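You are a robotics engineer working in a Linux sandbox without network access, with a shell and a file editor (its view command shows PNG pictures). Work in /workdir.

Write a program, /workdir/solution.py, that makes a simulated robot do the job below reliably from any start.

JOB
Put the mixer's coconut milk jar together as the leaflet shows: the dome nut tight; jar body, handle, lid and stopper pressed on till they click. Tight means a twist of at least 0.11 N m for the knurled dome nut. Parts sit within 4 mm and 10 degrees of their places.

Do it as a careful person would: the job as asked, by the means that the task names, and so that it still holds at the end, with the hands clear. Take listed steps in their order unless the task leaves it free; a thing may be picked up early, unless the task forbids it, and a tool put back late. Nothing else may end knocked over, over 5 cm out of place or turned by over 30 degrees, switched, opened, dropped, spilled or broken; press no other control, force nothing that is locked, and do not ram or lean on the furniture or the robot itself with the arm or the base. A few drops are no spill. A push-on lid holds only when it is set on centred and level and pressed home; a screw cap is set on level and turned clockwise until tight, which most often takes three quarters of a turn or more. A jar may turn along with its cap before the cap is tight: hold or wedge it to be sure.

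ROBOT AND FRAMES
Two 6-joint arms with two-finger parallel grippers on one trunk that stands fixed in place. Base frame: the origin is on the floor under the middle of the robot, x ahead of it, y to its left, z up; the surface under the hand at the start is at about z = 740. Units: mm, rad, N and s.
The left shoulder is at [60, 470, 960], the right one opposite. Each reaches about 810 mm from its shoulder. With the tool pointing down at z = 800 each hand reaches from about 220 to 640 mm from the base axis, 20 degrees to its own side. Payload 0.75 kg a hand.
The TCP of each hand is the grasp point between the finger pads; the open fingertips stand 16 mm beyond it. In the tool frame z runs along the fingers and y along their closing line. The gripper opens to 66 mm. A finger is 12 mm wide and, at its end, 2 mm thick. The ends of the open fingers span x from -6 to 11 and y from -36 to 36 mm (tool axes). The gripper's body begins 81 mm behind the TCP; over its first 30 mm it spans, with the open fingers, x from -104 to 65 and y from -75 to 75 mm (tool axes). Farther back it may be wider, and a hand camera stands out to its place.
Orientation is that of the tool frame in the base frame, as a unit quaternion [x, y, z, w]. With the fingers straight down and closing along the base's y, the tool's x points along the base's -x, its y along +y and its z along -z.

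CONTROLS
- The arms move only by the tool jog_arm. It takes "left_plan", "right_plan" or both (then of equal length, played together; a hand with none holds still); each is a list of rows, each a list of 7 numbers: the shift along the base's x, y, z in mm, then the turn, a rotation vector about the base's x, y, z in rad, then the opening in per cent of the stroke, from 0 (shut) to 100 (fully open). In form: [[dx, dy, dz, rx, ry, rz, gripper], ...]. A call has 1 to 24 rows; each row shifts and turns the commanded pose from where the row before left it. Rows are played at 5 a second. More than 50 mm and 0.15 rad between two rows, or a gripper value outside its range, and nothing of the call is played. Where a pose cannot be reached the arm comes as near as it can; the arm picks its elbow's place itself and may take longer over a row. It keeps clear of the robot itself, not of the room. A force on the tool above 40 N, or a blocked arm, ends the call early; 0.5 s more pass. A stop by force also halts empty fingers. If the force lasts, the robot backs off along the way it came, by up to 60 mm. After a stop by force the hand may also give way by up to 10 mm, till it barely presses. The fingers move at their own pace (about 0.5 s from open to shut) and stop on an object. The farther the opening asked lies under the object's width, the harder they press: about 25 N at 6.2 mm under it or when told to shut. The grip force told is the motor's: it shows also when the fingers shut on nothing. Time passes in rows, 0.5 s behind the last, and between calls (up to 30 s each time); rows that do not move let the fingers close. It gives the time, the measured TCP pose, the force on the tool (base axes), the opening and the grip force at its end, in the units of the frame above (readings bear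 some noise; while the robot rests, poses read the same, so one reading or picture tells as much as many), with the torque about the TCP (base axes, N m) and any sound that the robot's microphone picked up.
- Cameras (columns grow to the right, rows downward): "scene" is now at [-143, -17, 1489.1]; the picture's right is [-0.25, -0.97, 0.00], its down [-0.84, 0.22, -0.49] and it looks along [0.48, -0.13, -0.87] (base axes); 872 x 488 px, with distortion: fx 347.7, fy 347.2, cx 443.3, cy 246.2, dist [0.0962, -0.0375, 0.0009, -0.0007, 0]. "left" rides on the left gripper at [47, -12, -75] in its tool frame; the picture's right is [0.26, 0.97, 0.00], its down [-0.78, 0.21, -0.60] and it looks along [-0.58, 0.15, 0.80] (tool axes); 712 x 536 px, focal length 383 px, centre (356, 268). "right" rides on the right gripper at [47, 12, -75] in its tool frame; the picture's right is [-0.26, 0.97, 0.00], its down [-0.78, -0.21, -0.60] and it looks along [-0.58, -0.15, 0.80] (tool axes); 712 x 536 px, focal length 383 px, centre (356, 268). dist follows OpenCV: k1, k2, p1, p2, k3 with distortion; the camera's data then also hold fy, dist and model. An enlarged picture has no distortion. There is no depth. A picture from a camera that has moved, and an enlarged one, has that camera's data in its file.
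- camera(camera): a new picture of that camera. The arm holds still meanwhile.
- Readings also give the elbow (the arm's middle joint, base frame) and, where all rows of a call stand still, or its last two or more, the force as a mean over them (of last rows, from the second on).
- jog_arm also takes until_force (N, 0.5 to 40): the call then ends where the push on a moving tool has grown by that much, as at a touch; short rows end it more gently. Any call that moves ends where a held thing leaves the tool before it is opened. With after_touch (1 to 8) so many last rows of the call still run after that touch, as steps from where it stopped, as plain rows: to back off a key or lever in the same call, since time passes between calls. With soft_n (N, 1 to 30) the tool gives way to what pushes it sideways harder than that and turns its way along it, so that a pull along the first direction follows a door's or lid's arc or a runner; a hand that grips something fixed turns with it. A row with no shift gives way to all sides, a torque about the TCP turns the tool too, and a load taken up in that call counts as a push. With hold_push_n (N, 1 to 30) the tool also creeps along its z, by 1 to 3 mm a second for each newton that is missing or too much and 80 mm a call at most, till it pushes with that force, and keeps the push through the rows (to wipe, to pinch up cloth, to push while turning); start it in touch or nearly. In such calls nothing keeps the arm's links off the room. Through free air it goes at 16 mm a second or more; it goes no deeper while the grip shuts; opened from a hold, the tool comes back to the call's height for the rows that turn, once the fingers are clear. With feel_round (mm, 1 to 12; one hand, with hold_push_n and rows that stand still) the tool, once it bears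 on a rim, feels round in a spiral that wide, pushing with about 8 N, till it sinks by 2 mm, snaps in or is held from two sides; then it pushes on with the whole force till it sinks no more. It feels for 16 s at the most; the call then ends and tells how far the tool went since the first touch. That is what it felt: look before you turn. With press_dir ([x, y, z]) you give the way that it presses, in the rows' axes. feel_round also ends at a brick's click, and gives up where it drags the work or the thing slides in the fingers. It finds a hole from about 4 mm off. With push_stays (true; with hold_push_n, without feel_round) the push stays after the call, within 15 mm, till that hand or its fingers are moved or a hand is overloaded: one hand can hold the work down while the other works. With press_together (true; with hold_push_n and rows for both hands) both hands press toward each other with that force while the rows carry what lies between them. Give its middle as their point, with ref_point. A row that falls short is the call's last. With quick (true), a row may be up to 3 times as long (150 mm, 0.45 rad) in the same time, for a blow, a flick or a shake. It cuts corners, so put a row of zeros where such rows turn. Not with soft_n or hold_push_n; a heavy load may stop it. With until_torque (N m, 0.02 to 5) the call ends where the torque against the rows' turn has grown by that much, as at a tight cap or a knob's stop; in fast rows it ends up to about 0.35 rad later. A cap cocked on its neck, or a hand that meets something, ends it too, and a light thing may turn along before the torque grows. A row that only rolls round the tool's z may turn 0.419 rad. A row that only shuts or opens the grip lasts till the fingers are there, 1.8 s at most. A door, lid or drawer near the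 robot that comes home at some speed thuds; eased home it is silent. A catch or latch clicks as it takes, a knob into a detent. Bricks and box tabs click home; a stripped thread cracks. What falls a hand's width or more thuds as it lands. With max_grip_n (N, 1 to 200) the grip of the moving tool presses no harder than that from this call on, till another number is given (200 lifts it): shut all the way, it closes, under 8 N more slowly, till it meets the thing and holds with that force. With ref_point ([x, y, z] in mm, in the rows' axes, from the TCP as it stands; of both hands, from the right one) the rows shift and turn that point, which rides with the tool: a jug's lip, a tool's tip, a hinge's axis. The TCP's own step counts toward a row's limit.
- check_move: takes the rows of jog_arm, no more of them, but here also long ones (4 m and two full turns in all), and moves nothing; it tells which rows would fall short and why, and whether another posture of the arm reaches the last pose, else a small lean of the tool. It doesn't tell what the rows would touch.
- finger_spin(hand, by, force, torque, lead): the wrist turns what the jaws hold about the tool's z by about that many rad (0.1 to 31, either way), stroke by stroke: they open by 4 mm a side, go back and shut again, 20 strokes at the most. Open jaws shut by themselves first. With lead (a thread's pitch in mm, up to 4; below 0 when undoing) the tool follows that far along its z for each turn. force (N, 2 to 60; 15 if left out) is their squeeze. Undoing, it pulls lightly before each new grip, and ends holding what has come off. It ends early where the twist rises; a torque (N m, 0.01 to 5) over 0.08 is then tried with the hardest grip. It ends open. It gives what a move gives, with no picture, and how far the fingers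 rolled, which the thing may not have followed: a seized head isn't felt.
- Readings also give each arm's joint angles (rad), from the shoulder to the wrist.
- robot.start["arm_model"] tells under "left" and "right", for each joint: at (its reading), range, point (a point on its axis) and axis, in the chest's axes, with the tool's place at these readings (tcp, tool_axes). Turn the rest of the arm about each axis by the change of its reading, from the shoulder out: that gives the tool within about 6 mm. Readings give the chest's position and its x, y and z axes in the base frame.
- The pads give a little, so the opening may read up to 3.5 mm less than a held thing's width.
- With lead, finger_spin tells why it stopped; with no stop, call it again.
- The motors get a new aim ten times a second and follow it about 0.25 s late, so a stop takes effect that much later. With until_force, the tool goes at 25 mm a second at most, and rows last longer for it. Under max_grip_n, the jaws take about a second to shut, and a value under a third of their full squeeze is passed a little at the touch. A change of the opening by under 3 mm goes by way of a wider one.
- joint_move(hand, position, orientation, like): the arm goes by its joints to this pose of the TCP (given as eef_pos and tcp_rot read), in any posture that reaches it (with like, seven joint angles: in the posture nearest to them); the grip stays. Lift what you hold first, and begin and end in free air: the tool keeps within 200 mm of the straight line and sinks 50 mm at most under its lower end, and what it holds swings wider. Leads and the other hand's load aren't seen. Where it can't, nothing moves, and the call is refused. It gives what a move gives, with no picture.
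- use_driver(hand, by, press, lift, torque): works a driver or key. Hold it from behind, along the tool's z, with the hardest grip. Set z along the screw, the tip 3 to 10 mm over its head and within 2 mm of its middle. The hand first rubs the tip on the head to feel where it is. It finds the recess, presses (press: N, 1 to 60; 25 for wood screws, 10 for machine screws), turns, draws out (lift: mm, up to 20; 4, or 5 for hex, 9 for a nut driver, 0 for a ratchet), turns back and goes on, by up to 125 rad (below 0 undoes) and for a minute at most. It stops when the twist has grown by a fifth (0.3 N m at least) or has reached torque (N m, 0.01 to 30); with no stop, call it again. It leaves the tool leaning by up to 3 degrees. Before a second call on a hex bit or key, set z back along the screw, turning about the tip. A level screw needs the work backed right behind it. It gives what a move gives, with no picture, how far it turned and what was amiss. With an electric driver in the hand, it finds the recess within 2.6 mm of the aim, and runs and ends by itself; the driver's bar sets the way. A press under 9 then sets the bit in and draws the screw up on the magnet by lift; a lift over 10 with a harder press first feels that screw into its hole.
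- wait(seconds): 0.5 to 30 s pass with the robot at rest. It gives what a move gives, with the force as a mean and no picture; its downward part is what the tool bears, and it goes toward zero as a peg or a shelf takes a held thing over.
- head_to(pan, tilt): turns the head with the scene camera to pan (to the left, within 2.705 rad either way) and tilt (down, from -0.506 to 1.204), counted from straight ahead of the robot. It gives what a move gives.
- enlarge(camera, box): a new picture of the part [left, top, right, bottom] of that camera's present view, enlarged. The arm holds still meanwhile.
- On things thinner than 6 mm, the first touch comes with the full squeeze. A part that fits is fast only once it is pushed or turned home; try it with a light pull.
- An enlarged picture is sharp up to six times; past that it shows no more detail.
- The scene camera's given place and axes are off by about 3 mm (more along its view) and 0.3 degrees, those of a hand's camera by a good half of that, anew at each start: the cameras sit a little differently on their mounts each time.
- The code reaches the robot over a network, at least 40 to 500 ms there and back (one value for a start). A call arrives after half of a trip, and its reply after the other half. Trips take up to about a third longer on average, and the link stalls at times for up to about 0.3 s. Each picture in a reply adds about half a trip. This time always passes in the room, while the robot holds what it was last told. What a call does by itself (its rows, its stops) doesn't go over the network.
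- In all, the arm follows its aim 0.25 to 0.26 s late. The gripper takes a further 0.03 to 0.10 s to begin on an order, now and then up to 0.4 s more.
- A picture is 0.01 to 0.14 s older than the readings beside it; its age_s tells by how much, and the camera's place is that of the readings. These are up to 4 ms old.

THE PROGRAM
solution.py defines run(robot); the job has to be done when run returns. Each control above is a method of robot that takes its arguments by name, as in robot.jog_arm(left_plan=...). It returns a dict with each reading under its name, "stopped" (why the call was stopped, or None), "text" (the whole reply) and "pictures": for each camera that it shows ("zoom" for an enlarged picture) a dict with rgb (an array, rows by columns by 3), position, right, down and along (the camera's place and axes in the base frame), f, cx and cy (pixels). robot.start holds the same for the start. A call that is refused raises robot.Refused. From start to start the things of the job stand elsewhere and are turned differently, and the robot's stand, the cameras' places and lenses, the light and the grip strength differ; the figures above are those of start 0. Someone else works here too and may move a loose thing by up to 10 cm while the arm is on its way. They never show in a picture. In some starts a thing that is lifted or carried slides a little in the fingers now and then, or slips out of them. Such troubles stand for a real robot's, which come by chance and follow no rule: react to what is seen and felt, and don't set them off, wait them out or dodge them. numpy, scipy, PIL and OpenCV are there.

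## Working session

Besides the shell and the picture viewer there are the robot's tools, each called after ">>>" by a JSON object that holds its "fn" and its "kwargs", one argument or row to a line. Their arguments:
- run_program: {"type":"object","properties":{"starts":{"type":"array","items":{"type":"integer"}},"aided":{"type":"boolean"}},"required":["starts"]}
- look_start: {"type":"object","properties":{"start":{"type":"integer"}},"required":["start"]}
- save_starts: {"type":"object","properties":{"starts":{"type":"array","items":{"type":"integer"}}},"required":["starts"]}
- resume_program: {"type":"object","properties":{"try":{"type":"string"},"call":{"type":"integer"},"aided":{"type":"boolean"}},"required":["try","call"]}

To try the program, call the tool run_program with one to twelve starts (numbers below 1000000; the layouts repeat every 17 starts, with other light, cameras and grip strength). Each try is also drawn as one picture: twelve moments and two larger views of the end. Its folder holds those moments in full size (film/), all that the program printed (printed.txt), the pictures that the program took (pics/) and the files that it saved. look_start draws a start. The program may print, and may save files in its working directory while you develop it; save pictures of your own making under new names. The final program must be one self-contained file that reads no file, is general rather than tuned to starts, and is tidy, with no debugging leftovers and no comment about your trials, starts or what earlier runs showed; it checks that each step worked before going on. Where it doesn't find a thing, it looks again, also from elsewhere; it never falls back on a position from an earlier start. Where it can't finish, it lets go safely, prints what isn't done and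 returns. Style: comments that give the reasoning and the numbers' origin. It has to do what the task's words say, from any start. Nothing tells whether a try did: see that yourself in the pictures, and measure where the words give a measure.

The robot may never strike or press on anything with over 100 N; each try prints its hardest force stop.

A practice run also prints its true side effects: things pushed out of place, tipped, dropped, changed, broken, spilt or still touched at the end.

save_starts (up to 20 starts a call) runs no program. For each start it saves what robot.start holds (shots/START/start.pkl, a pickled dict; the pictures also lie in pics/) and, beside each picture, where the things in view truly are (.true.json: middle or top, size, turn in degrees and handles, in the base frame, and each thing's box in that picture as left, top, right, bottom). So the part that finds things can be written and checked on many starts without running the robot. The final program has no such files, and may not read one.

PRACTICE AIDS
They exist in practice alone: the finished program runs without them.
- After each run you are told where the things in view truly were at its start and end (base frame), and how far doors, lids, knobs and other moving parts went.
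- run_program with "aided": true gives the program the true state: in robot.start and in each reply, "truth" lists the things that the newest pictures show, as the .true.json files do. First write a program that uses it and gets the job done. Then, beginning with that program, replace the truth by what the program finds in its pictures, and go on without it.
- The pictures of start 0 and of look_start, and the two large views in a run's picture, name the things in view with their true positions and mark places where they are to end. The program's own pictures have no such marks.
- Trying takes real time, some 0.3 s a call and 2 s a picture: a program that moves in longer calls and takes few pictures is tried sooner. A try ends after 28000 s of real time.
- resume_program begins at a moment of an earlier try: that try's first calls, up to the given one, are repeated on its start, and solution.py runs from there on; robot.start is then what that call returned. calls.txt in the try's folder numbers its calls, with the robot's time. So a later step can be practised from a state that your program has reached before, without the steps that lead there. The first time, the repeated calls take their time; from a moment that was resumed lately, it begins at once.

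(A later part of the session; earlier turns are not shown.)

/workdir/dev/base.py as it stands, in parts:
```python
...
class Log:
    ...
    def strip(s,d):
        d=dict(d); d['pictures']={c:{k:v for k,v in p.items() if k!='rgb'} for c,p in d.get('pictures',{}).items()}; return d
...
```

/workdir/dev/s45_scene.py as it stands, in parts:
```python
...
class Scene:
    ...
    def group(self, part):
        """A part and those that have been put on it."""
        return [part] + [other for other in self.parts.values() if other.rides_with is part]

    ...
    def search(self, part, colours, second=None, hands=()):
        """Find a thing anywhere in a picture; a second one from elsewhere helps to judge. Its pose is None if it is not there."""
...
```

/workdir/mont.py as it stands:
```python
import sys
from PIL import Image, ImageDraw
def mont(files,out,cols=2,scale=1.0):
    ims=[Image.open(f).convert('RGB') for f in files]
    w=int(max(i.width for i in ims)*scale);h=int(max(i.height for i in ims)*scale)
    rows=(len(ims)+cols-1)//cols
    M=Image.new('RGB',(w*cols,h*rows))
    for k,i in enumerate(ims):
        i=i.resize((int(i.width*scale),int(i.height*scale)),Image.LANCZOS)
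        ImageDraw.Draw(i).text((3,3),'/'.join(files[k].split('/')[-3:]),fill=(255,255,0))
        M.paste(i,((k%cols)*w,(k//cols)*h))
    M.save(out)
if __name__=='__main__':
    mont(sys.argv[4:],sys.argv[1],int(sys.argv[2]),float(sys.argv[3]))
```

```bash
cd /workdir; for s in 172 178; do echo "#### $s"; awk '/SETBACK/{p=1} p' runs/061_start$s/log.txt | cut -c1-260 | head -30; done; for s in 170 171 183; do echo "### $s"; awk '/SETBACK/{p=1} p' runs/061_start$s/log.txt | grep -v "^  L" | cut -c1-260 | head -24; done
```

```text
#### 172
SETBACK #157 INJECTED DROP @ ['fit_part', 'put_on']
RECOVER #157
SURVEY L40 #166 foot [328. -37. 779.] y87 t0; spacer [ 369. -261.  763.] y-88 t0; two-ar [ 392. -393.  763.] y-88 t0; nut [ 472. -154.  750.] y0 t0; gasket [ 535. -418.  755.] y-0 t1; sleeve [501. 345. 796.] y1 t12; body [558. 107. 802.] y116 t1; handle [489. 
===== spacer #166 t181
  L41 #168 r 0.6mm 0.5d | foot 0.91/231 0.5mm 0.0d  
 INSPECT L42 #171 2s foot [328. -37. 779.] y87 t0 -> [328. -37. 779.] y87 t0  TRUE r foot [328, -35, 779] y-93.0 t0
  L43 #174 r 0.2mm 0.2d | foot 0.76/705 0.3mm 0.0d | spacer 0.31/125 0.5mm 0.4d off [-0.2 -0.1 -0.4] rot [0.2 0.4 0. ]  TRUE r foot [328, -35, 779] y-93.0 t0 | spacer [308, -19, 779] y-29.0 t90
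 MISFIT 0.5
  L44 #177 r 0.0mm 0.1d | foot 0.76/698 0.1mm 0.0d | spacer 0.31/125 0.5mm 0.2d off [-0.1 -0.1 -0.5] rot [ 0.1 -0.  -0. ]  TRUE r foot [328, -35, 779] y-93.0 t0 | spacer [308, -19, 779] y-29.0 t90
 MISFIT 0.6
 DONE  TRUE r foot [328, -35, 779] y-93.0 t0 | spacer [308, -19, 779] y-29.0 t90
END t189 calls 177 cpu 51 mem 288 catches []
#### 178
SETBACK #176 INJECTED DROP @ ['fit_part', 'put_on']
RECOVER #176
SURVEY L46 #183 foot [325. -62. 779.] y1 t0; two-ar NONE; nut [ 549. -176.  750.] y-0 t0; gasket [ 564. -293.  756.] y-0 t1; sleeve [586. 273. 802.] y6 t7; body [567. 145. 802.] y-8 t2; handle [577. -70. 751.] y-76 t90; lid [373. 219. 767.] y-0 t0; stoppe [ 36
===== two-armed beater #183 t175
  L47 #185 r 0.7mm 0.2d | foot 0.81/225 0.3mm 0.2d  
 INSPECT L48 #188 3s foot [326. -62. 779.] y0 t0 -> [325. -62. 779.] y1 t0  TRUE r foot [324, -58, 779] y-179.0 t0
  L49 #191 r 0.2mm 0.3d | foot 0.68/674 0.4mm 0.0d | two-ar 0.32/151 0.9mm 1.4d off [ 0.2 -0.5 -0.8] rot [ 0.2 -0.7  1.2]  TRUE r foot [324, -58, 779] y-179.0 t0 | beater [321, -28, 774] y-171.0 t180
 MISFIT 1.2
  L50 #194 r 0.2mm 0.0d | foot 0.68/677 0.2mm 0.0d | two-ar 0.33/148 1.1mm 1.8d off [ 0.1 -0.3 -1. ] rot [ 0.3 -0.2  1.7]  TRUE r foot [324, -58, 779] y-179.0 t0 | beater [321, -28, 774] y-171.0 t180
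 MISFIT 1.3
 DONE  TRUE r foot [324, -58, 779] y-179.0 t0 | beater [321, -28, 774] y-171.0 t180
END t182 calls 194 cpu 53 mem 287 catches []
### 170
SETBACK #64 INJECTED DROP @ ['fit_part', 'put_on']
RECOVER #64
SURVEY L16 #73 foot [ 397. -119.  779.] y-14 t0; bush NONE; four-a [ 335. -379.  763.] y-86 t0; spacer [ 389. -244.  763.] y-86 t0; two-ar [ 415. -372.  763.] y-86 t0; nut [ 278. -245.  762.] y-0 t1; gasket [ 500. -365.  756.] y-0 t0; sleeve [529. 299. 801.] y
===== bush #73 t90
 INSPECT L18 #78 1s foot [ 398. -119.  779.] y-14 t0 -> [ 398. -119.  779.] y-14 t0  TRUE r foot [400, -121, 779] y166.0 t0
 MISFIT inf
 INSPECT L21 #86 1s foot [ 398. -119.  779.] y-14 t0 -> [ 398. -119.  779.] y-14 t0  TRUE r foot [400, -121, 779] y166.0 t0
 INFOOT 2s (array([ 415.53, -107.48,  776.01]), -0.5983298238400785, 11.67496580241692)  TRUE r foot [400, -121, 779] y166.0 t0 | l bush [418, -110, 777] y-63.0 t11
 INSPECT L24 #94 1s bush [ 415. -107.  776.] y-1 t12 -> [ 415. -108.  775.] y-0 t11  TRUE l bush [418, -110, 777] y-63.0 t11
 PLAN bush 2.2s cost 11.7 (r 647 11>0 [ 398. -119.])
 TOOK w23.1 q [ 0.79  0.84  0.97 -0.02  1.54  0.01] inhand [-0.5  0.  -1.6 -0.1 -1.1 -0. ] [ 416. -108.  837.] y-137 t10  TRUE l bush [418, -110, 839] y-79.0 t10
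 INSERT q [ 0.8   0.62  1.36 -0.03  1.19  0.25]
[cp in_bush call 106]
 MISFIT 0.8
 DONE  TRUE r foot [400, -121, 779] y166.0 t0 | l bush [400, -121, 778] y-92.0 t0
END t153 calls 147 cpu 48 mem 287 catches []
### 171
SETBACK #120 INJECTED DROP @ ['fit_part', 'put_on']
RECOVER #120
SURVEY L28 #129 foot [382. -27. 779.] y15 t0; four-a NONE; spacer [ 412. -240.  763.] y-90 t0; two-ar [ 427. -370.  763.] y-90 t0; nut [591. -80. 750.] y0 t0; gasket [ 344. -142.  744.] y0 t0; sleeve [332. 110. 801.] y-0 t0; body [517. 355. 799.] y-157 t8; han
===== four-armed beater #129 t170
 INSPECT L30 #134 1s foot [381. -28. 779.] y15 t0 -> [381. -28. 779.] y15 t0  TRUE r foot [373, -28, 779] y-165.0 t0
 MISFIT inf
 INSPECT L33 #142 1s foot [382. -28. 779.] y15 t0 -> [382. -28. 779.] y15 t0  TRUE r foot [373, -28, 779] y-165.0 t0
 INFOOT 3s None  TRUE r foot [373, -28, 779] y-165.0 t0 | beater [390, -44, 780] y-90.0 t21
 INSPECT L36 #148 1s four-armed beater NONE -> [434. 534. 744.] y59 t0  TRUE beater [390, -44, 780] y-90.0 t21
 INSPECT L38 #151 1s four-armed beater [434. 534. 744.] y59 t0 -> [327.  37. 754.] y75 t0  TRUE beater [390, -44, 780] y-90.0 t21
 INSPECT L40 #156 1s four-armed beater [327.  37. 754.] y75 t0 -> NONE  TRUE beater [390, -44, 780] y-90.0 t21
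SETBACK #156 the four-armed beater is not where it was @ ['fit_part', 'put_on', 'fetch', 'inspect']
RECOVER #156
SURVEY L41 #163 foot [382. -27. 779.] y16 t0; four-a NONE; spacer [ 412. -240.  763.] y-90 t0; two-ar [ 428. -370.  763.] y-90 t0; nut [591. -80. 750.] y0 t0; gasket [ 344. -142.  744.] y0 t0; sleeve [332. 110. 801.] y0 t0; body [515. 354. 799.] y-157 t9; hand
===== four-armed beater #163 t215
 INSPECT L43 #168 1s foot [382. -28. 779.] y15 t0 -> [382. -28. 779.] y15 t0  TRUE r foot [373, -28, 779] y-165.0 t0
 MISFIT inf
 INSPECT L46 #176 1s foot [382. -27. 779.] y15 t0 -> [382. -27. 779.] y15 t0  TRUE r foot [373, -28, 779] y-165.0 t0
 INFOOT 3s None  TRUE r foot [373, -28, 779] y-165.0 t0 | beater [390, -44, 780] y-90.0 t21
 INSPECT L49 #182 1s four-armed beater NONE -> [433. 534. 744.] y74 t0  TRUE beater [390, -44, 780] y-90.0 t21
 INSPECT L51 #185 1s four-armed beater [433. 534. 744.] y74 t0 -> [389. 260. 756.] y74 t0  TRUE beater [390, -44, 780] y-90.0 t21
 INSPECT L53 #188 1s four-armed beater [389. 260. 756.] y74 t0 -> [432. 531. 744.] y60 t0  TRUE beater [390, -44, 780] y-90.0 t21
 INSPECT L55 #191 1s four-armed beater [432. 531. 744.] y60 t0 -> [505. 534. 744.] y45 t0  TRUE beater [390, -44, 780] y-90.0 t21
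 INSPECT L57 #194 1s four-armed beater [505. 534. 744.] y45 t0 -> [663. 536. 744.] y31 t0  TRUE beater [390, -44, 780] y-90.0 t21
### 183
SETBACK #85 INJECTED DROP @ ['fit_part', 'put_on']
RECOVER #85
SURVEY L21 #92 foot [ 377. -140.  779.] y36 t0; four-a NONE; spacer [ 356. -296.  763.] y-90 t0; two-ar [ 372. -427.  763.] y-90 t0; nut [ 572. -339.  750.] y0 t0; gasket [ 453. -320.  756.] y-0 t0; sleeve [508. 302. 797.] y-4 t13; body [506.  79. 804.] y97 t0
===== four-armed beater #92 t99
 INSPECT L23 #97 1s foot [ 376. -140.  779.] y36 t0 -> [ 376. -140.  779.] y36 t0  TRUE r foot [374, -139, 779] y-144.0 t0
 MISFIT inf
 INSPECT L26 #105 1s foot [ 377. -140.  779.] y36 t0 -> [ 377. -140.  779.] y36 t0  TRUE r foot [374, -139, 779] y-144.0 t0
 INFOOT 3s (array([ 351.7 , -123.29,  778.6 ]), 36.53152365901909, 2.4593001319068355)  TRUE r foot [374, -139, 779] y-144.0 t0 | beater [350, -128, 787] y-142.0 t5
 INSPECT L29 #113 1s four-armed beater [ 352. -123.  779.] y36 t3 -> [ 353. -126.  782.] y37 t2  TRUE beater [350, -128, 787] y-142.0 t5
 PLAN four-armed beater 0.3s cost 10.1 (r 11 11>10 [ 377. -139.])
 TOOK w25.1 q [ 0.78  0.5   1.57  0.24  1.13 -2.34] inhand [-0.4 -0.  -0.7 -2.9 -2.3  0.1] [ 353. -128.  843.] y38 t5  TRUE beater [351, -128, 843] y-143.0 t5
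 INSERT q [ 0.87  0.47  1.64 -0.15  0.98  1.11]
[cp in_four call 131]
 MISFIT 0.4
 DONE  TRUE r foot [371, -136, 779] y-143.0 t0 | beater [371, -136, 787] y37.0 t0
END t164 calls 167 cpu 52 mem 304 catches []
```

```bash
cd /workdir/dev; sed -n 1,230p s80_job.py
```

```text
# ---------------------------------------------------------------------------
# The job, in the leaflet's order.
# ---------------------------------------------------------------------------
# A part counts as in its seat within so many mm; the job allows 4.
SEATED = 3.5


class Step:
    """One part to be fitted: its point tip goes to the point at on the part it sits on.

    catches are the heights over that seat where it may catch on something, each
    with the play it has there; it is let go at the height stop. It fits in so
    many ways round (0: in any). touch is where the fingertips press it home or
    turn it, and how far apart they stand to begin with. If it is within nearly
    mm of its seat, they can bring it home without a new grip.
    """

    def __init__(self, name, on, at, catches, ways=0, stop=-1.5, touch=None, nearly=SEATED, tip=(0, 0, 0)):
        self.name, self.on, self.catches, self.ways, self.stop = name, on, catches, ways, stop
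        self.touch, self.nearly, self.at, self.tip = touch, nearly, np.array(at, float), np.array(tip, float)


def on_spindle(name, height, ways=0):
    """The spindle's stud ends 78 mm over the foot's base and its square shank at 66.3 mm; a square hole takes it 3 mm lower."""
    return Step(name, "foot", (0, 0, height), [(78 - height, 1.4), ((63.3 if ways else 66.3) - height, 1.0)], ways)


STEPS = (
    on_spindle("bush", 33.5), on_spindle("four-armed beater", 42.6, 4), on_spindle("spacer", 50.8), on_spindle("two-armed beater", 59, 4),
    # The nut's thread takes 6 mm over its seat.
    Step("nut", "foot", (0, 0, 67), [(11, 1.0)], stop=3.5, touch=((0, 0, 6), 39), nearly=7),
    # No finger fits between the gasket and the foot's wall, 16 mm high: it is let go just inside the wall and sinks home.
    Step("gasket", "foot", (0, 0, 30), [(17.5, 1.2)], stop=13, nearly=25),
    Step("sleeve", "foot", (0, 0, 30.8), [(34, 3.0), (7.2, 1.4)]),
    Step("body", "foot", (0, 0, 38), [(91, 3.0), (8, 1.4)], ways=4, stop=0.5),
    Step("handle", "body", (70.4, 0, 67.8), [(17.9, 0.6)], ways=1, stop=2, touch=((7, 0, 86), 0), nearly=7, tip=(6, 0, 54.5)),
    Step("lid", "body", (0, 0, 96.3), [(8.7, 1.4)], stop=1, touch=((0, 0, 30), 31), nearly=7),
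    Step("stopper", "lid", (0, 0, 19.6), [(10.4, 1.0)], stop=1, touch=((0, 0, 32), 0), nearly=7),
)
NUT, GASKET, BODY, HANDLE, STOPPER, CLICKING = STEPS[4], STEPS[5], STEPS[7], STEPS[8], STEPS[10], STEPS[7:]
# The job asks for 0.11 N m; the rest covers the reading's noise.
TIGHT = 0.14
# Where to aim next, in units of the play, when a part catches.
PECKS = ((0, 0), (0, 0), (1, 0), (-1, 0), (0, 1), (0, -1), (1.4, 1.4), (-1.4, -1.4), (1.4, -1.4), (-1.4, 1.4))


class Job(Handler):
    def __init__(self, robot):
        super().__init__(robot)
        self.foot, self.site, self.done = self.scene["foot"], np.zeros(3), []
        # For each step that has got so far, the seat that its part was brought to, in the foot's frame.
        self.brought = {}
        # How many catches had been heard when the present step began, and how many full pushes its part has borne in silence.
        self.heard_before = self.silent_pushes = 0
        # How many strokes the nut has been given.
        self.strokes = 0

    def seat(self, step, yaw=None):
        """A part's pose when fitted, turned by yaw from the part it sits on; by default as near as may be to its present turn."""
        base = self.scene[step.on].world()
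        if yaw is None:
            yaw = yaw_of(self.scene[step.name].world()) - yaw_of(base)
            yaw -= wrap(yaw, 2 * np.pi / step.ways) if step.ways else 0
        R = rot(EZ * (yaw_of(base) + yaw))
        return pose(apply(base, step.at) - R @ step.tip, R)

    def goals(self, step):
        """The poses in which a hand may let go of a part."""
        ways = step.ways or 24
        return [shifted(self.seat(step, 2 * np.pi * k / ways), EZ * (step.stop + 1.5)) for k in range(ways)]

    def offset(self, step):
        """Where a part's tip is, from its seat."""
        return apply(self.scene[step.name].world(), step.tip) - apply(self.scene[step.on].world(), step.at)

    def site_foot(self, crowded=None):
        """The nut needs an upright hand over the foot, and the other hand has to reach it, too.

        Move it if it stands ill, or if it leaves no room round a crowded part.
        """
        scene, foot = self.scene, self.foot
        if foot.pose is None:
            self.inspect(foot)
        group, here = scene.group(foot), foot.world()
        unsteady = self.holding() or here[2, 2] < np.cos(2 * DEG) or here[0, 3] < scene.edge + 55
        # The foot wanders by up to 30 mm as the nut is turned.
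        if norm(here[:3, 3] - self.site) < 40 and not unsteady and not crowded:
            return
        sites, spare = free_sites(scene, 66, 60, group)
        sites = np.vstack([sites, here[:3, 3]])
        spare = np.r_[spare, np.linalg.norm(Room(scene, group).points[:, :2] - here[:2, 3], axis=1).min() - 66]
        right, left = (np.linalg.norm((sites - shoulder(side))[:, :2], axis=1) for side in (1, -1))
        # An upright hand works well up to 540 mm from its shoulder, and a leaning one up to 680 mm.
        costs = left + 2 * np.maximum(left - 680, 0) + 5 * np.maximum(right - 540, 0) + 2 * np.maximum(25 - spare, 0)
        # Handle and stopper are taken when the jar stands tall: its radius and half a hand's width come to 140 mm.
        for part, room, weight in ((scene["leaflet"], 150, 5), (scene["handle"], 140, 2), (scene["stopper"], 120, 1), (crowded, 130, 15)):
            if part and part.pose is not None:
                costs += weight * np.maximum(room - cKDTree(part.cloud()[:, :2]).query(sites[:, :2])[0], 0)
        costs[-1] += 1000 * unsteady - 45
        if costs.argmin() < len(sites) - 1:
            site = sites[costs.argmin()]
            self.set_down(self.fetch(foot, lambda: [pose(site, R) for R in turns(EZ, np.arange(24) * 15 * DEG)], fitting=False))
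        self.inspect(foot)
        self.site = foot.pose[:3, 3]

    def foot_is_loose(self):
        """Till the gasket is in, the foot can be taken by its wall."""
        return GASKET not in self.done

    def rake(self, part):
        if self.foot_is_loose() and part is not self.foot and norm((part.centre() - self.foot.centre())[:2]) < 110:
            self.site_foot(part)
        else:
            super().rake(part)

    def body_turn_costs(self):
        """The body may sit four ways round: what each would cost when the handle is to go on."""
        body, handle = self.scene["body"], self.scene["handle"]
        saved, costs = (body.pose, body.rides_with), []
        for seat in self.goals(BODY):
            body.pose, body.rides_with = seat, None
            # Behind the body's wall the socket is hidden from the head.
            costs.append(12 * max(seat[:2, 0] @ unit((seat[:3, 3] - HEAD)[:2]) - 0.3, 0))
            if handle.pose is not None:
                costs[-1] += min(Planner(self.scene, self.arms, handle).plan(self.goals(HANDLE))[1], 60)
        body.pose, body.rides_with = saved
        return np.array(costs) - min(costs)

    def watch(self, arm, step):
        """Look at the held part and where it is to go; tells its height over its seat."""
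        shares = self.check_hold(arm)
        if step in (BODY, HANDLE) and self.scene.find_turn(self.scene["body"], self.pictures[::2], self.hands(), 15):
            shares = self.check_hold(arm)
        self.expect(shares, self.scene[step.on])
        return self.offset(step)[2]

    def insert(self, arm, step):
        """Lower the held part past each place where it may catch. If it does, lift it and aim again."""
        part = self.scene[step.name]

        def tool_at(height, aside=(0, 0)):
            # A beater that catches may also be turned amiss.
            turn = 8 * DEG * (aside[0] + aside[1]) * ("beater" in step.name)
            return self.tool_for(arm, moved(self.seat(step), np.array([*aside, height, 0, 0, turn])))

        def lower(goal, pace):
            arm.line(goal, pace, free=False)
            # Only a move reports sounds, so no push may be left on a catch while pictures are taken.
            if step in CLICKING:
                arm.ease()

        # How far below a catch a part has to be seen. The handle tilts on its socket's rim, and then seems lower than it is.
        height, past = self.watch(arm, step), 5 if step is HANDLE else 2.5
        for catch, play in step.catches:
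            for number, peck in enumerate(max(play, 1) * np.array(PECKS)):
                if number or height > catch + 9:
                    arm.line(tool_at(catch + 6), pace=12)
                    height = self.watch(arm, step)
                for _ in range(2):
                    tip, goal = apply(inv(arm.tool) @ part.world(), step.tip), tool_at(height, peck)
                    if norm((apply(goal, tip) - apply(arm.tool, tip))[:2]) < 0.5 * play:
                        break
                    self.aim(arm, goal, tip, 0.4 * play)
                    height = self.watch(arm, step)
                lower(tool_at(max(catch - 7, step.stop), peck), 3)
                height = self.watch(arm, step)
                if 2.5 < catch - height < past:
                    lower(tool_at(catch - 10, peck), 3)
                    height = self.watch(arm, step)
                if height < catch - past:
                    break
            else:
                raise Setback("the %s catches on its way down" % step.name)
        if height > step.stop + 1.5:
            lower(tool_at(step.stop), 5)

    def press_home(self, arm, heard, most):
        """Bear down harder and harder, up to most N, till more than so many catches have been heard to take, or to give."""
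        # The body's rim and the handle lie outside the base they stand on, and a push straight
        # down would tip them. It leans towards the jar's axis by 1 in 5; at 1 in 4 the jar slides.
        inward = (self.foot.world()[:3, 3] - apply(arm.tool, PAD)) * [1, 1, 0]
        way, force = inward / max(5 * norm(inward), 250) - EZ, 0
        while force < most and len(self.link.catches) == heard:
            force += 4
            arm.press(way, force - 4, force)
        arm.press(way, force, 1)
        self.silent_pushes += len(self.link.catches) == heard

    def hover(self, part, spot, opening):
        """Bring a hand's fingertips level over a spot on a part; gives the arm, and its pose for each height over that."""
        arm, q = upright_over(self.scene, self.arms, apply(part.world(), spot) + EZ * 25, opening)
        arm.opening, R = opening, forward(arm.side, q)[:3, :3]

        def above(height):
            return pose(apply(part.world(), spot) + EZ * height - R @ PAD, R)

        self.travel(arm, raised(arm.side, q, 30))
        self.expect(self.look(arm, close=part, head=True), part)
        arm.line(above(18 if part.name == "nut" else 12))
        self.expect(self.look(arm), part)
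        self.aim(arm, above(18 if part.name == "nut" else 12), PAD, 1.0)
        return arm, above

    def tuck_in(self):
        """A gasket that hangs on the foot's wall is pushed off it by a fingertip, 3 mm over the wall's top; gives that arm."""
        cloud = apply(inv(self.foot.world()), self.scene["gasket"].cloud())
        radii = np.linalg.norm(cloud[:, :2], axis=1)
        worst = np.argmax(radii + cloud[:, 2])
        out = unit(cloud[worst] * [1, 1, 0])
        arm, above = self.hover(self.foot, out * (radii[worst] + 10) + EZ * 49, 0)
        arm.line(above(0), pace=6)
        arm.line(shifted(above(0), self.foot.world()[:3, :3] @ out * (34 - radii[worst])), pace=3, free=False)
        self.back_off(arm)
        return arm

    def push_home(self, step):
        """Press a part home with the fingertips alone, since a grip can pry it loose again; gives the arm that did it."""
        arm, above = self.hover(self.scene[step.name], *step.touch)
        heard = len(self.link.catches)
        arm.line(above(0), pace=4, free=False)
        # The lid's catch is the stiffest: it takes at 12 to 16 N.
        self.press_home(arm, heard, 24)
        self.back_off(arm)
        return arm

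    def tighten(self, arm):
        """Run the nut down, nearly a turn with each grip, till the twist has risen."""
        foot, nut, (spot, opening), idle = self.foot, self.scene["nut"], NUT.touch, []
```

```bash
cd /workdir/dev; sed -n 230,400p s80_job.py; grep -n "least_share" s*.py | grep "^s[0-9]"; grep -n "def expect" -A8 s70_work.py
```

```text
        foot, nut, (spot, opening), idle = self.foot, self.scene["nut"], NUT.touch, []
        pad = np.array([0.5, 0, PAD[2]])
        for _ in range(12):
            if arm.hold is None:
                # With open fingers the twist that is read is the wrist's own friction.
                idle.append(arm.roll(-2.9 * arm.side, -2.7 * arm.side))
                self.expect(self.look(arm, seek=foot), foot)
                R = turn_between(arm.tool[:3, 2], -EZ) @ arm.tool[:3, :3]
                self.aim(arm, pose(apply(foot.world(), NUT.at + spot) - R @ pad, R), pad, 1.0)
                arm.grip(0)
                # The nut is 24.6 mm wide and may read 3.5 mm less; the hub under it is 18.5 mm wide.
                if arm.width < 19.8:
                    arm.grip(opening)
                    self.back_off(arm)
                    nut.pose = nut.rides_with = None
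                    del self.brought[NUT]
                    raise Setback("the nut has come off the spindle")
            else:
                self.attach(NUT, 5)
                arm.hold, nut.spread = None, spread((0.3, 0.3, 1), 0.5)
            # The first 4 strokes cannot reach the seat. After them, bearing down keeps the foot from turning along too soon.
            self.strokes += 1
            before = apply(arm.tool, pad)
            twist = arm.roll(2.8 * arm.side, force=3 if self.strokes <= 4 else np.clip(2 * self.strokes - 4, 10, 18))
            foot.pose = shifted(foot.pose, (apply(arm.tool, pad) - before) * [1, 1, 0])
            arm.ease()
            arm.grip(opening)
            if self.strokes > 4 and idle and twist - np.median(idle) > TIGHT:
                self.back_off(arm)
                # Once the nut is tight, the foot turns along.
                self.look(arm, close=foot, seek=foot, head=True)
                self.scene.find_turn(foot, self.pictures, self.hands())
                return
            # Fingers that have slid down the nut would sweep the beater round on their way back.
            sunk = apply(foot.world(), NUT.at + spot)[2] - apply(arm.tool, pad)[2]
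            if sunk > 2:
                arm.line(shifted(arm.tool, EZ * (sunk + 3)), pace=5, free=False)
        raise Setback("the nut does not come tight")

    def attach(self, step, height=0.0):
        """Take a part to be so high over the seat that it was brought to."""
        part = self.scene[step.name]
        part.pose, part.rides_with, part.spread = shifted(self.brought[step], EZ * height), self.foot, spread(0.7, 1)

    def misfit(self, arm, step):
        """Look for a part in its seat, and where it may have caught over it. Tells how many mm it is off; inf if it is not on the jar."""
        part = self.scene[step.name]
        before = None if part.pose is None else part.world()
        self.attach(step)
        part.spread = spread((1.5, 1.5, 4), 4)
        share = self.look(arm, close=part, head=True).get(part, (0, 0))[0]
        if share < part.least_share + 0.2:
            starts = [shifted(self.brought[step], EZ * height) @ pose(R=rot(EZ * turn * DEG))
                      for height in [5] + [catch for catch, _ in step.catches] for turn in ((0, -20, 20) if step.ways == 4 else (0,))]
            if step is HANDLE:
                # It can hang aslant on its socket's rim.
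                starts += [start @ pose(step.tip, rot(EY * lean * DEG)) @ pose(-step.tip) for start in starts for lean in (25, 40, 55)]
            if self.reconsider(part, starts, self.pictures[::2]):
                share = self.look(arm, close=part, head=True).get(part, (0, 0))[0]
        tilt = angle_between(part.world()[:3, 2], EZ) / DEG
        # In its seat the handle stands free, so most of its edges must agree.
        if share < (0.55 if step is HANDLE and tilt < 15 else 0.7 * part.least_share):
            part.pose, part.rides_with = before, None
            return np.inf
        part.spread = spread(0.7, 1)
        # The tilt is counted so that 7 degrees weigh as much as 3.5 mm.
        return max(norm(self.offset(step)), 0.5 * tilt)

    def clicked(self, step):
        catches = self.link.catches
        return step in CLICKING and (sum(catches) > 0 if step is BODY else 1 in catches[self.heard_before:])

    def put_on(self, step, seen):
        """Fetch a part and lower it into its seat; gives the arm that did it."""
        part = self.scene[step.name]
        if seen:
            part.ride_with(None)
        costs = self.body_turn_costs() if step is BODY else 0.0
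        arm = self.fetch(part, lambda: self.goals(step), costs, seen=seen).arm
        self.brought[step] = inv(self.foot.world()) @ self.seat(step)
        self.silent_pushes = 0
        self.insert(arm, step)
        self.brought[step] = inv(self.foot.world()) @ self.seat(step)
        if step is BODY and not self.clicked(step):
            # Its catch takes at about 4 N; from 20 N on, a hand at its rim drags the jar.
            self.press_home(arm, len(self.link.catches), 12)
        if step is NUT:
            self.strokes = 0
        else:
            self.let_go(arm)
        return arm

    def fit_part(self, step):
        # An earlier try may have left the part on the jar.
        left_on, misfit = step in self.brought and not self.holding(), np.inf
        if left_on or self.foot.pose is None:
            arm = self.inspect(self.foot)
            misfit = self.misfit(arm, step) if left_on else np.inf
        # What has clicked must stay, and so must the nut on its thread: to take it again would lift the whole jar.
        if self.clicked(step) and left_on:
            self.attach(step)
        elif misfit > step.nearly or step is BODY and not self.silent_pushes:
            arm = self.put_on(step, np.isfinite(misfit))
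        elif step is NUT:
            arm, _ = self.hover(self.scene["nut"], *step.touch)
        elif step is GASKET and misfit > SEATED:
            arm = self.tuck_in()
        if step is NUT:
            self.tighten(arm)
        elif step.touch:
            if not self.clicked(step) and self.misfit(arm, step) > step.nearly:
                raise Setback("the %s is not in its seat" % step.name)
            self.attach(step, 0 if self.clicked(step) else 2)
            # A catch lower down that has come loose is pressed home again along with this one.
            for _ in range(3):
                if sum(self.link.catches) <= CLICKING.index(step):
                    arm = self.push_home(step)
        if self.misfit(arm, step) > SEATED:
            if not self.clicked(step):
                raise Setback("the %s is not in its seat" % step.name)
            self.attach(step)
        if step in CLICKING and not self.clicked(step):
            if self.silent_pushes < (1 if step is BODY else 3):
                raise Setback("the %s does not click home" % step.name)
            # A click between two calls goes unheard. A part that is seen in its seat and bears more than its catch needs has taken.
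            print("No click was heard, but the %s sits in its seat and yields no more." % step.name)
            self.link.catches.append(1)

    def recover(self):
        """A part that has clicked home is not to be lifted again."""
        for arm, step in ((arm, step) for arm in self.arms for step in self.brought):
            if arm.hold is not None and arm.hold.part.name == step.name and self.clicked(step):
                self.let_go(arm)
        super().recover()

    def attempt(self, action, *arguments):
        """Carry out an action; after a setback, see anew what lies where and try again, up to twelve times."""
        for number in range(13):
            try:
                if number:
                    self.recover()
                # A grip that has failed twice is given up for a fresh look and a new one.
                if number and number % 2 == 0:
                    self.empty_hands()
                return action(*arguments)
            # A fit that has too little to go by ends in a ValueError.
            except (Setback, ValueError) as setback:
                print(setback)
        raise Setback("too many setbacks")

    def work(self):
        self.attempt(self.survey)
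        for step in STEPS:
            if self.foot_is_loose():
                self.attempt(self.site_foot)
            self.heard_before = len(self.link.catches)
            self.attempt(self.fit_part, step)
            self.done.append(step)
        # A push on the stopper reaches every catch but the handle's.
        for step in (STOPPER, HANDLE):
            if sum(self.link.catches) < len(CLICKING):
                self.attempt(self.push_home, step)

    def withdraw(self):
        """Set down whatever a hand still holds, and take both hands away."""
        self.empty_hands()
        for arm in self.arms:
            self.park(arm)


def run(robot):
s42_parts.py:99:        self.least_share = 0.2 if name == "nut" else 0.35
s45_scene.py:218:            if number == len(candidates) and any(result[1] > part.least_share + 0.25 for result in results):
s45_scene.py:238:        if share > max(part.least_share, 0.26 * (second is not None)):
s45_scene.py:259:            if share > part.least_share + 0.15 and self.is_in_foot(part) and not part.is_refuted():
s45_scene.py:297:            if not part.is_refuted() and self.refine(part, picture, self.known(), 3.0, resting=False) > part.least_share:
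s45_scene.py:314:                if self.refine(part, picture, self.known(), 10.0, resting=False) > part.least_share + 0.1:
s70_work.py:124:        if count > 12 and share < 0.7 * part.least_share:
s70_work.py:276:        if share < part.least_share + 0.2:
s80_job.py:281:        if share < part.least_share + 0.2:
s80_job.py:291:        if share < (0.55 if step is HANDLE and tilt < 15 else 0.7 * part.least_share):
121:    def expect(shares, part):
122-        """Raise a setback if enough of a part should show, and does not."""
123-        share, count = shares.get(part, (1, 0))
124-        if count > 12 and share < 0.7 * part.least_share:
125-            raise Setback("the %s is not where it was" % part.name)
126-
127-    def colours(self, picture, wide, without):
128-        colours = Colours(picture, wide)
129-        for thing in self.scene.known() + self.hands():
```

```bash
cd /workdir; python3 - <<'E'
import glob,re,collections,numpy as np
D=collections.defaultdict(list)
for f in sorted(glob.glob('runs/0[3-6]*_start*/log.txt')):
    L=open(f).read().split('\n'); cur=None
    for i,l in enumerate(L):
        if l.startswith('====='): cur=l[6:12].split(' #')[0].strip().split(' ')[0]
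        if l.startswith(' MISFIT') and cur:
            m=l.split()[1]
            j=i-1
            while j>0 and not L[j].startswith('  L'): j-=1
            s=re.search(re.escape(cur)+r'\s*([\d.]+)/(\d+)',L[j]); ft=re.search(r'foot ([\d.]+)/',L[j])
            if s: D[cur].append((float(s.group(1)),int(s.group(2)),m,ft and float(ft.group(1)),f.split('/')[1]))
for k,v in D.items():
    ok=sorted(x for x in v if x[2]!='inf' and float(x[2])<3.5)
    print(k,len(ok),np.percentile([x[0] for x in ok],[0,2,5,25,50]).round(2), [(x[0],x[1],x[3],x[4]) for x in ok[:7]]) if ok else 0
    print('   inf:',sorted(x[0] for x in v if x[2]=='inf'))
E
```

```text
body 58 [0.59 0.63 0.66 0.73 0.77] [(0.59, 485, 0.78, '055_start89'), (0.63, 319, 0.72, '049_start61'), (0.64, 321, 0.8, '056_start95'), (0.66, 299, 0.7, '050_start78'), (0.68, 439, 0.77, '050_start54'), (0.68, 486, 0.67, '054_start73'), (0.69, 366, 0.75, '054_start71')]
   inf: [0.13]
handle 107 [0.27 0.32 0.66 0.86 0.92] [(0.27, 245, None, '056_start100'), (0.3, 215, None, '056_start100'), (0.31, 219, None, '056_start100'), (0.42, 269, None, '056_start100'), (0.51, 203, None, '049_start48'), (0.64, 261, None, '045_start28'), (0.71, 265, None, '055_start82')]
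   inf: [0.0, 0.0, 0.0, 0.0, 0.0, 0.0, 0.0, 0.01, 0.01, 0.04, 0.05, 0.08, 0.09, 0.12, 0.14, 0.15, 0.17, 0.22]
lid 99 [0.82 0.86 0.87 0.9  0.92] [(0.82, 645, None, '055_start90'), (0.85, 286, None, '050_start66'), (0.86, 532, None, '056_start99'), (0.86, 597, None, '055_start86'), (0.86, 622, None, '055_start87'), (0.87, 500, None, '055_start81'), (0.87, 619, None, '056_start93')]
   inf: []
stoppe 88 [0.26 0.27 0.28 0.4  0.42] [(0.26, 191, None, '054_start71'), (0.27, 193, None, '054_start80'), (0.27, 197, None, '055_start83'), (0.28, 145, None, '050_start55'), (0.28, 195, None, '046_start36'), (0.29, 171, None, '056_start104'), (0.29, 186, None, '050_start78')]
   inf: [0.18]
bush 67 [0.36 0.57 0.59 0.65 0.68] [(0.36, 243, 0.7, '054_start72'), (0.56, 242, 0.75, '049_start62'), (0.58, 244, 0.72, '055_start82'), (0.59, 244, 0.74, '050_start66'), (0.6, 248, 0.76, '056_start96'), (0.6, 248, 0.74, '050_start65'), (0.61, 241, 0.76, '056_start99')]
   inf: [0.13]
four-a 65 [0.59 0.61 0.63 0.68 0.71] [(0.59, 202, 0.72, '054_start77'), (0.61, 198, 0.67, '046_start38'), (0.62, 205, 0.68, '061_start178'), (0.63, 208, 0.68, '055_start82'), (0.63, 210, 0.7, '046_start36'), (0.64, 193, 0.74, '056_start94'), (0.64, 200, 0.65, '055_start90')]
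   inf: [0.08, 0.08, 0.08, 0.15]
spacer 63 [0.31 0.42 0.86 0.9  0.92] [(0.31, 125, 0.76, '061_start172'), (0.31, 125, 0.76, '061_start172'), (0.75, 184, 0.82, '049_start62'), (0.86, 192, 0.72, '056_start104'), (0.87, 172, 0.79, '046_start35'), (0.87, 177, 0.85, '056_start100'), (0.87, 180, 0.79, '046_start36')]
   inf: []
two-ar 62 [0.32 0.35 0.63 0.7  0.74] [(0.32, 151, 0.68, '061_start178'), (0.33, 148, 0.68, '061_start178'), (0.4, 141, 0.71, '056_start95'), (0.63, 116, 0.65, '054_start76'), (0.64, 120, 0.68, '050_start55'), (0.67, 121, 0.66, '050_start51'), (0.67, 131, 0.69, '049_start47')]
   inf: []
nut 60 [0.47 0.48 0.48 0.51 0.53] [(0.47, 203, 0.8, '055_start82'), (0.48, 193, 0.8, '054_start74'), (0.48, 194, 0.78, '046_start37'), (0.48, 199, 0.78, '055_start91'), (0.48, 206, 0.73, '046_start38'), (0.49, 197, 0.8, '049_start62'), (0.49, 202, 0.78, '050_start65')]
   inf: [0.12, 0.12, 0.13]
gasket 56 [0.36 0.5  0.52 0.92 0.94] [(0.36, 406, 0.36, '054_start74'), (0.5, 384, 0.4, '055_start85'), (0.5, 400, 0.4, '049_start59'), (0.52, 397, 0.49, '046_start39'), (0.55, 377, 0.43, '050_start51'), (0.75, 409, 0.54, '048_start46'), (0.87, 254, 0.64, '046_start37')]
   inf: [0.15, 0.16, 0.16, 0.16, 0.18]
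sleeve 55 [0.59 0.67 0.68 0.7  0.74] [(0.59, 739, 0.86, '055_start90'), (0.67, 682, 0.91, '056_start103'), (0.68, 585, 0.95, '048_start46'), (0.68, 655, 0.85, '049_start61'), (0.69, 442, 0.88, '056_start101'), (0.69, 603, 0.91, '049_start60'), (0.69, 687, 0.93, '056_start95')]
   inf: []
```

```bash
cd /workdir; grep -B3 -A2 -m1 "MISFIT" runs/054_start72/log.txt | cut -c1-300; awk '/===== two/{p=1} p' runs/056_start95/log.txt | grep -B3 -A2 -m1 MISFIT | cut -c1-300; sed -n 95,165p dev/s70_work.py; grep -E "^  L3[1-4] |^  L4[4-7] " runs/061_start171/log.txt | cut -c1-200; ls runs/061_start171/look03*
```

```text
  L18 #69 r 0.1mm 0.0d | foot 0.68/274 0.1mm 0.0d | bush 0.61/332 0.1mm 0.3d off [ 0.3 -0.3 37.3] rot [0.1 0.5 0. ]  TRUE r foot [376, -83, 779] y90.0 t0 | l bush [375, -84, 817] y-69.0 t0
  L19 #72 r 0.1mm 0.0d | foot 0.66/336 0.4mm 0.0d | bush 0.64/307 0.1mm 0.3d off [ 0.9 -0.1 26.7] rot [ 0.2  0.  -0. ]  TRUE r foot [376, -84, 779] y90.0 t0 | l bush [375, -84, 807] y-69.0 t1
  L20 #80 r 0.6mm 0.2d | foot 0.70/649 0.6mm 2.2d | bush 0.36/243 0.6mm 0.7d off [-0.3 -0.1  0.5] rot [ 0.7 -0.3  0. ]  TRUE r foot [375, -84, 779] y90.0 t0 | l bush [375, -84, 778] y-68.0 t0
 MISFIT 0.4
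 DONE  TRUE r foot [375, -84, 779] y90.0 t0 | l bush [375, -84, 778] y-68.0 t0
===== four-armed beater #80 t118
  RECONSIDER two-armed beater 5.4mm 11.3d
  L55 #212 r 0.0mm 0.0d | foot 0.64/376 0.0mm 0.1d | two-ar 0.47/103 0.5mm 1.3d off [-3.9  2.5 -0.6] rot [ 3.1 11.6  1.1]  TRUE r foot [378, -170, 779] y-14.0 t0 | beater [378, -170, 803] y-6.0 t0
  L56 #219 r 1.4mm 0.2d | foot 0.71/779 0.7mm 1.0d | two-ar 0.40/141 0.4mm 1.8d off [-0.2  0.3 -0.2] rot [ 0.1 -0.3 -1.8]  TRUE r foot [378, -170, 779] y-14.0 t0 | beater [378, -170, 803] y-6.0 t0
 MISFIT 1.4
 DONE  TRUE r foot [378, -170, 779] y-14.0 t0 | beater [378, -170, 803] y-6.0 t0
===== nut #219 t208
            place(priors, poses)
        arm.learn(prior, spreads[camera])
        self.pictures = pictures
        return shares

    def sight_hand(self, arm, picture, covariance):
        """A large part in hand hides much from the hand's camera. Lists that camera's pose as the head has it, if that is far off."""
        things, hiding = arm.fingers + [arm.hold.part], self.scene.known() + self.hands()
        pad, head = apply(arm.tool, PAD), picture.camera.pose
        scale = picture.f / norm(pad - head[:3, 3])
        (_, near_merit), (shift, merit) = (best_shift(picture, things, hiding, reach * scale) for reach in (2, 18))
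        H = head[:3, :2].T @ lever(pad - arm.camera.pose[:3, 3])[:3]
        step = covariance @ H.T @ np.linalg.solve(H @ covariance @ H.T, shift / scale)
        return [moved(arm.camera.pose, step)] if merit > 1.2 * near_merit else []

    def reconsider(self, part, starts, pictures, lead=0.12):
        """Fit a part from its pose and from some others; tells whether one of those agreed better by lead, and was taken."""
        results = []
        for part.pose in [part.pose] + starts:
            shares, _ = fit(pictures, self.scene.group(part), self.scene.known() + self.hands(),
                            {part: (part.pose, part.spread)}, (14, 8, 4, 3))
            results.append((overall(shares) + lead * (not results), part.pose))
        part.pose = max(results, key=lambda result: result[0])[1]
        return part.pose is not results[0][1]

    @staticmethod
    def expect(shares, part):
        """Raise a setback if enough of a part should show, and does not."""
        share, count = shares.get(part, (1, 0))
        if count > 12 and share < 0.7 * part.least_share:
            raise Setback("the %s is not where it was" % part.name)

    def colours(self, picture, wide, without):
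        colours = Colours(picture, wide)
        for thing in self.scene.known() + self.hands():
            if without not in thing.carriers():
                colours.explain(thing)
        return colours

    def view(self, target, distance, without=()):
        """Bring an empty hand's camera to bear on a point; gives that arm."""
        arm, q = viewpoint(self.scene, [arm for arm in self.arms if arm.hold is None], target, distance, without)
        arm.opening = STROKE
        self.travel(arm, q)
        self.look(arm)
        return arm

    def inspect(self, part):
        """From the head alone it is hard to tell how a part lies: judge that anew, from close by as well. Gives the arm that looked."""
        if part.pose is None:
            self.hunt(part)
        spot = part.centre()
        try:
            arm = self.view(spot, 165 + part.radius, self.scene.group(part))
        except Setback:
            part.refute(spot)
            raise
        around = ball(spot, 1.2 * part.radius + 18)
        wide, near, far = self.link.picture(arm), self.link.close_up(arm, around), self.link.close_up(None, around)
        self.align_head(far)
        self.scene.search(part, self.colours(near, wide, part), far, self.hands())
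        if part.pose is None:
            part.refute(spot)
            raise Setback("the %s is not where it was" % part.name)
        part.refuted = []
        return arm

    def hunt(self, part):
        """The head cannot see a part: look for it with the hands' cameras, in the foot and all over the table."""
        if part.name in SMALL:
            self.look(self.inspect(self.scene["foot"]), close=self.scene["foot"], head=True)
  L31 #137 r 0.6mm 0.1d | foot 0.67/742 0.3mm 0.1d | four-a 0.08/195 0.7mm 1.6d off [-0.1 -0.   0.7] rot [-0.2  1.4 -0.7]  TRUE r foot [373, -28, 779] y-165.0 t0 | beater [390, -44, 780] y-90.0 t21
  L32 #139 r 0.3mm 0.1d | foot 0.72/233 1.0mm 0.1d  
  L34 #145 r 0.3mm 0.0d | foot 0.69/1025 0.3mm 0.1d  
  L44 #171 r 0.8mm 0.1d | foot 0.67/746 0.4mm 0.1d | four-a 0.08/195 0.9mm 1.9d off [0.1 0.1 0.9] rot [-0.1  1.4 -1.2]  TRUE r foot [373, -28, 779] y-165.0 t0 | beater [390, -44, 780] y-90.0 t21
  L45 #173 r 0.4mm 0.1d | foot 0.72/235 1.1mm 0.1d  
  L47 #179 r 0.1mm 0.0d | foot 0.68/1028 0.3mm 0.1d  
runs/061_start171/look030.jpg
runs/061_start171/look031.jpg
runs/061_start171/look032.jpg
runs/061_start171/look033.jpg
runs/061_start171/look034.jpg
runs/061_start171/look035.jpg
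runs/061_start171/look036.jpg
runs/061_start171/look037.jpg
runs/061_start171/look038.jpg
runs/061_start171/look039.jpg
```

```bash
cd /workdir; rm -f /tmp/m.png; python3 mont.py /tmp/m.png 1 0.8 runs/054_start72/look020.jpg runs/056_start95/look056.jpg runs/061_start178/look050.jpg runs/061_start171/look034.jpg
```

```text
(no output)
```

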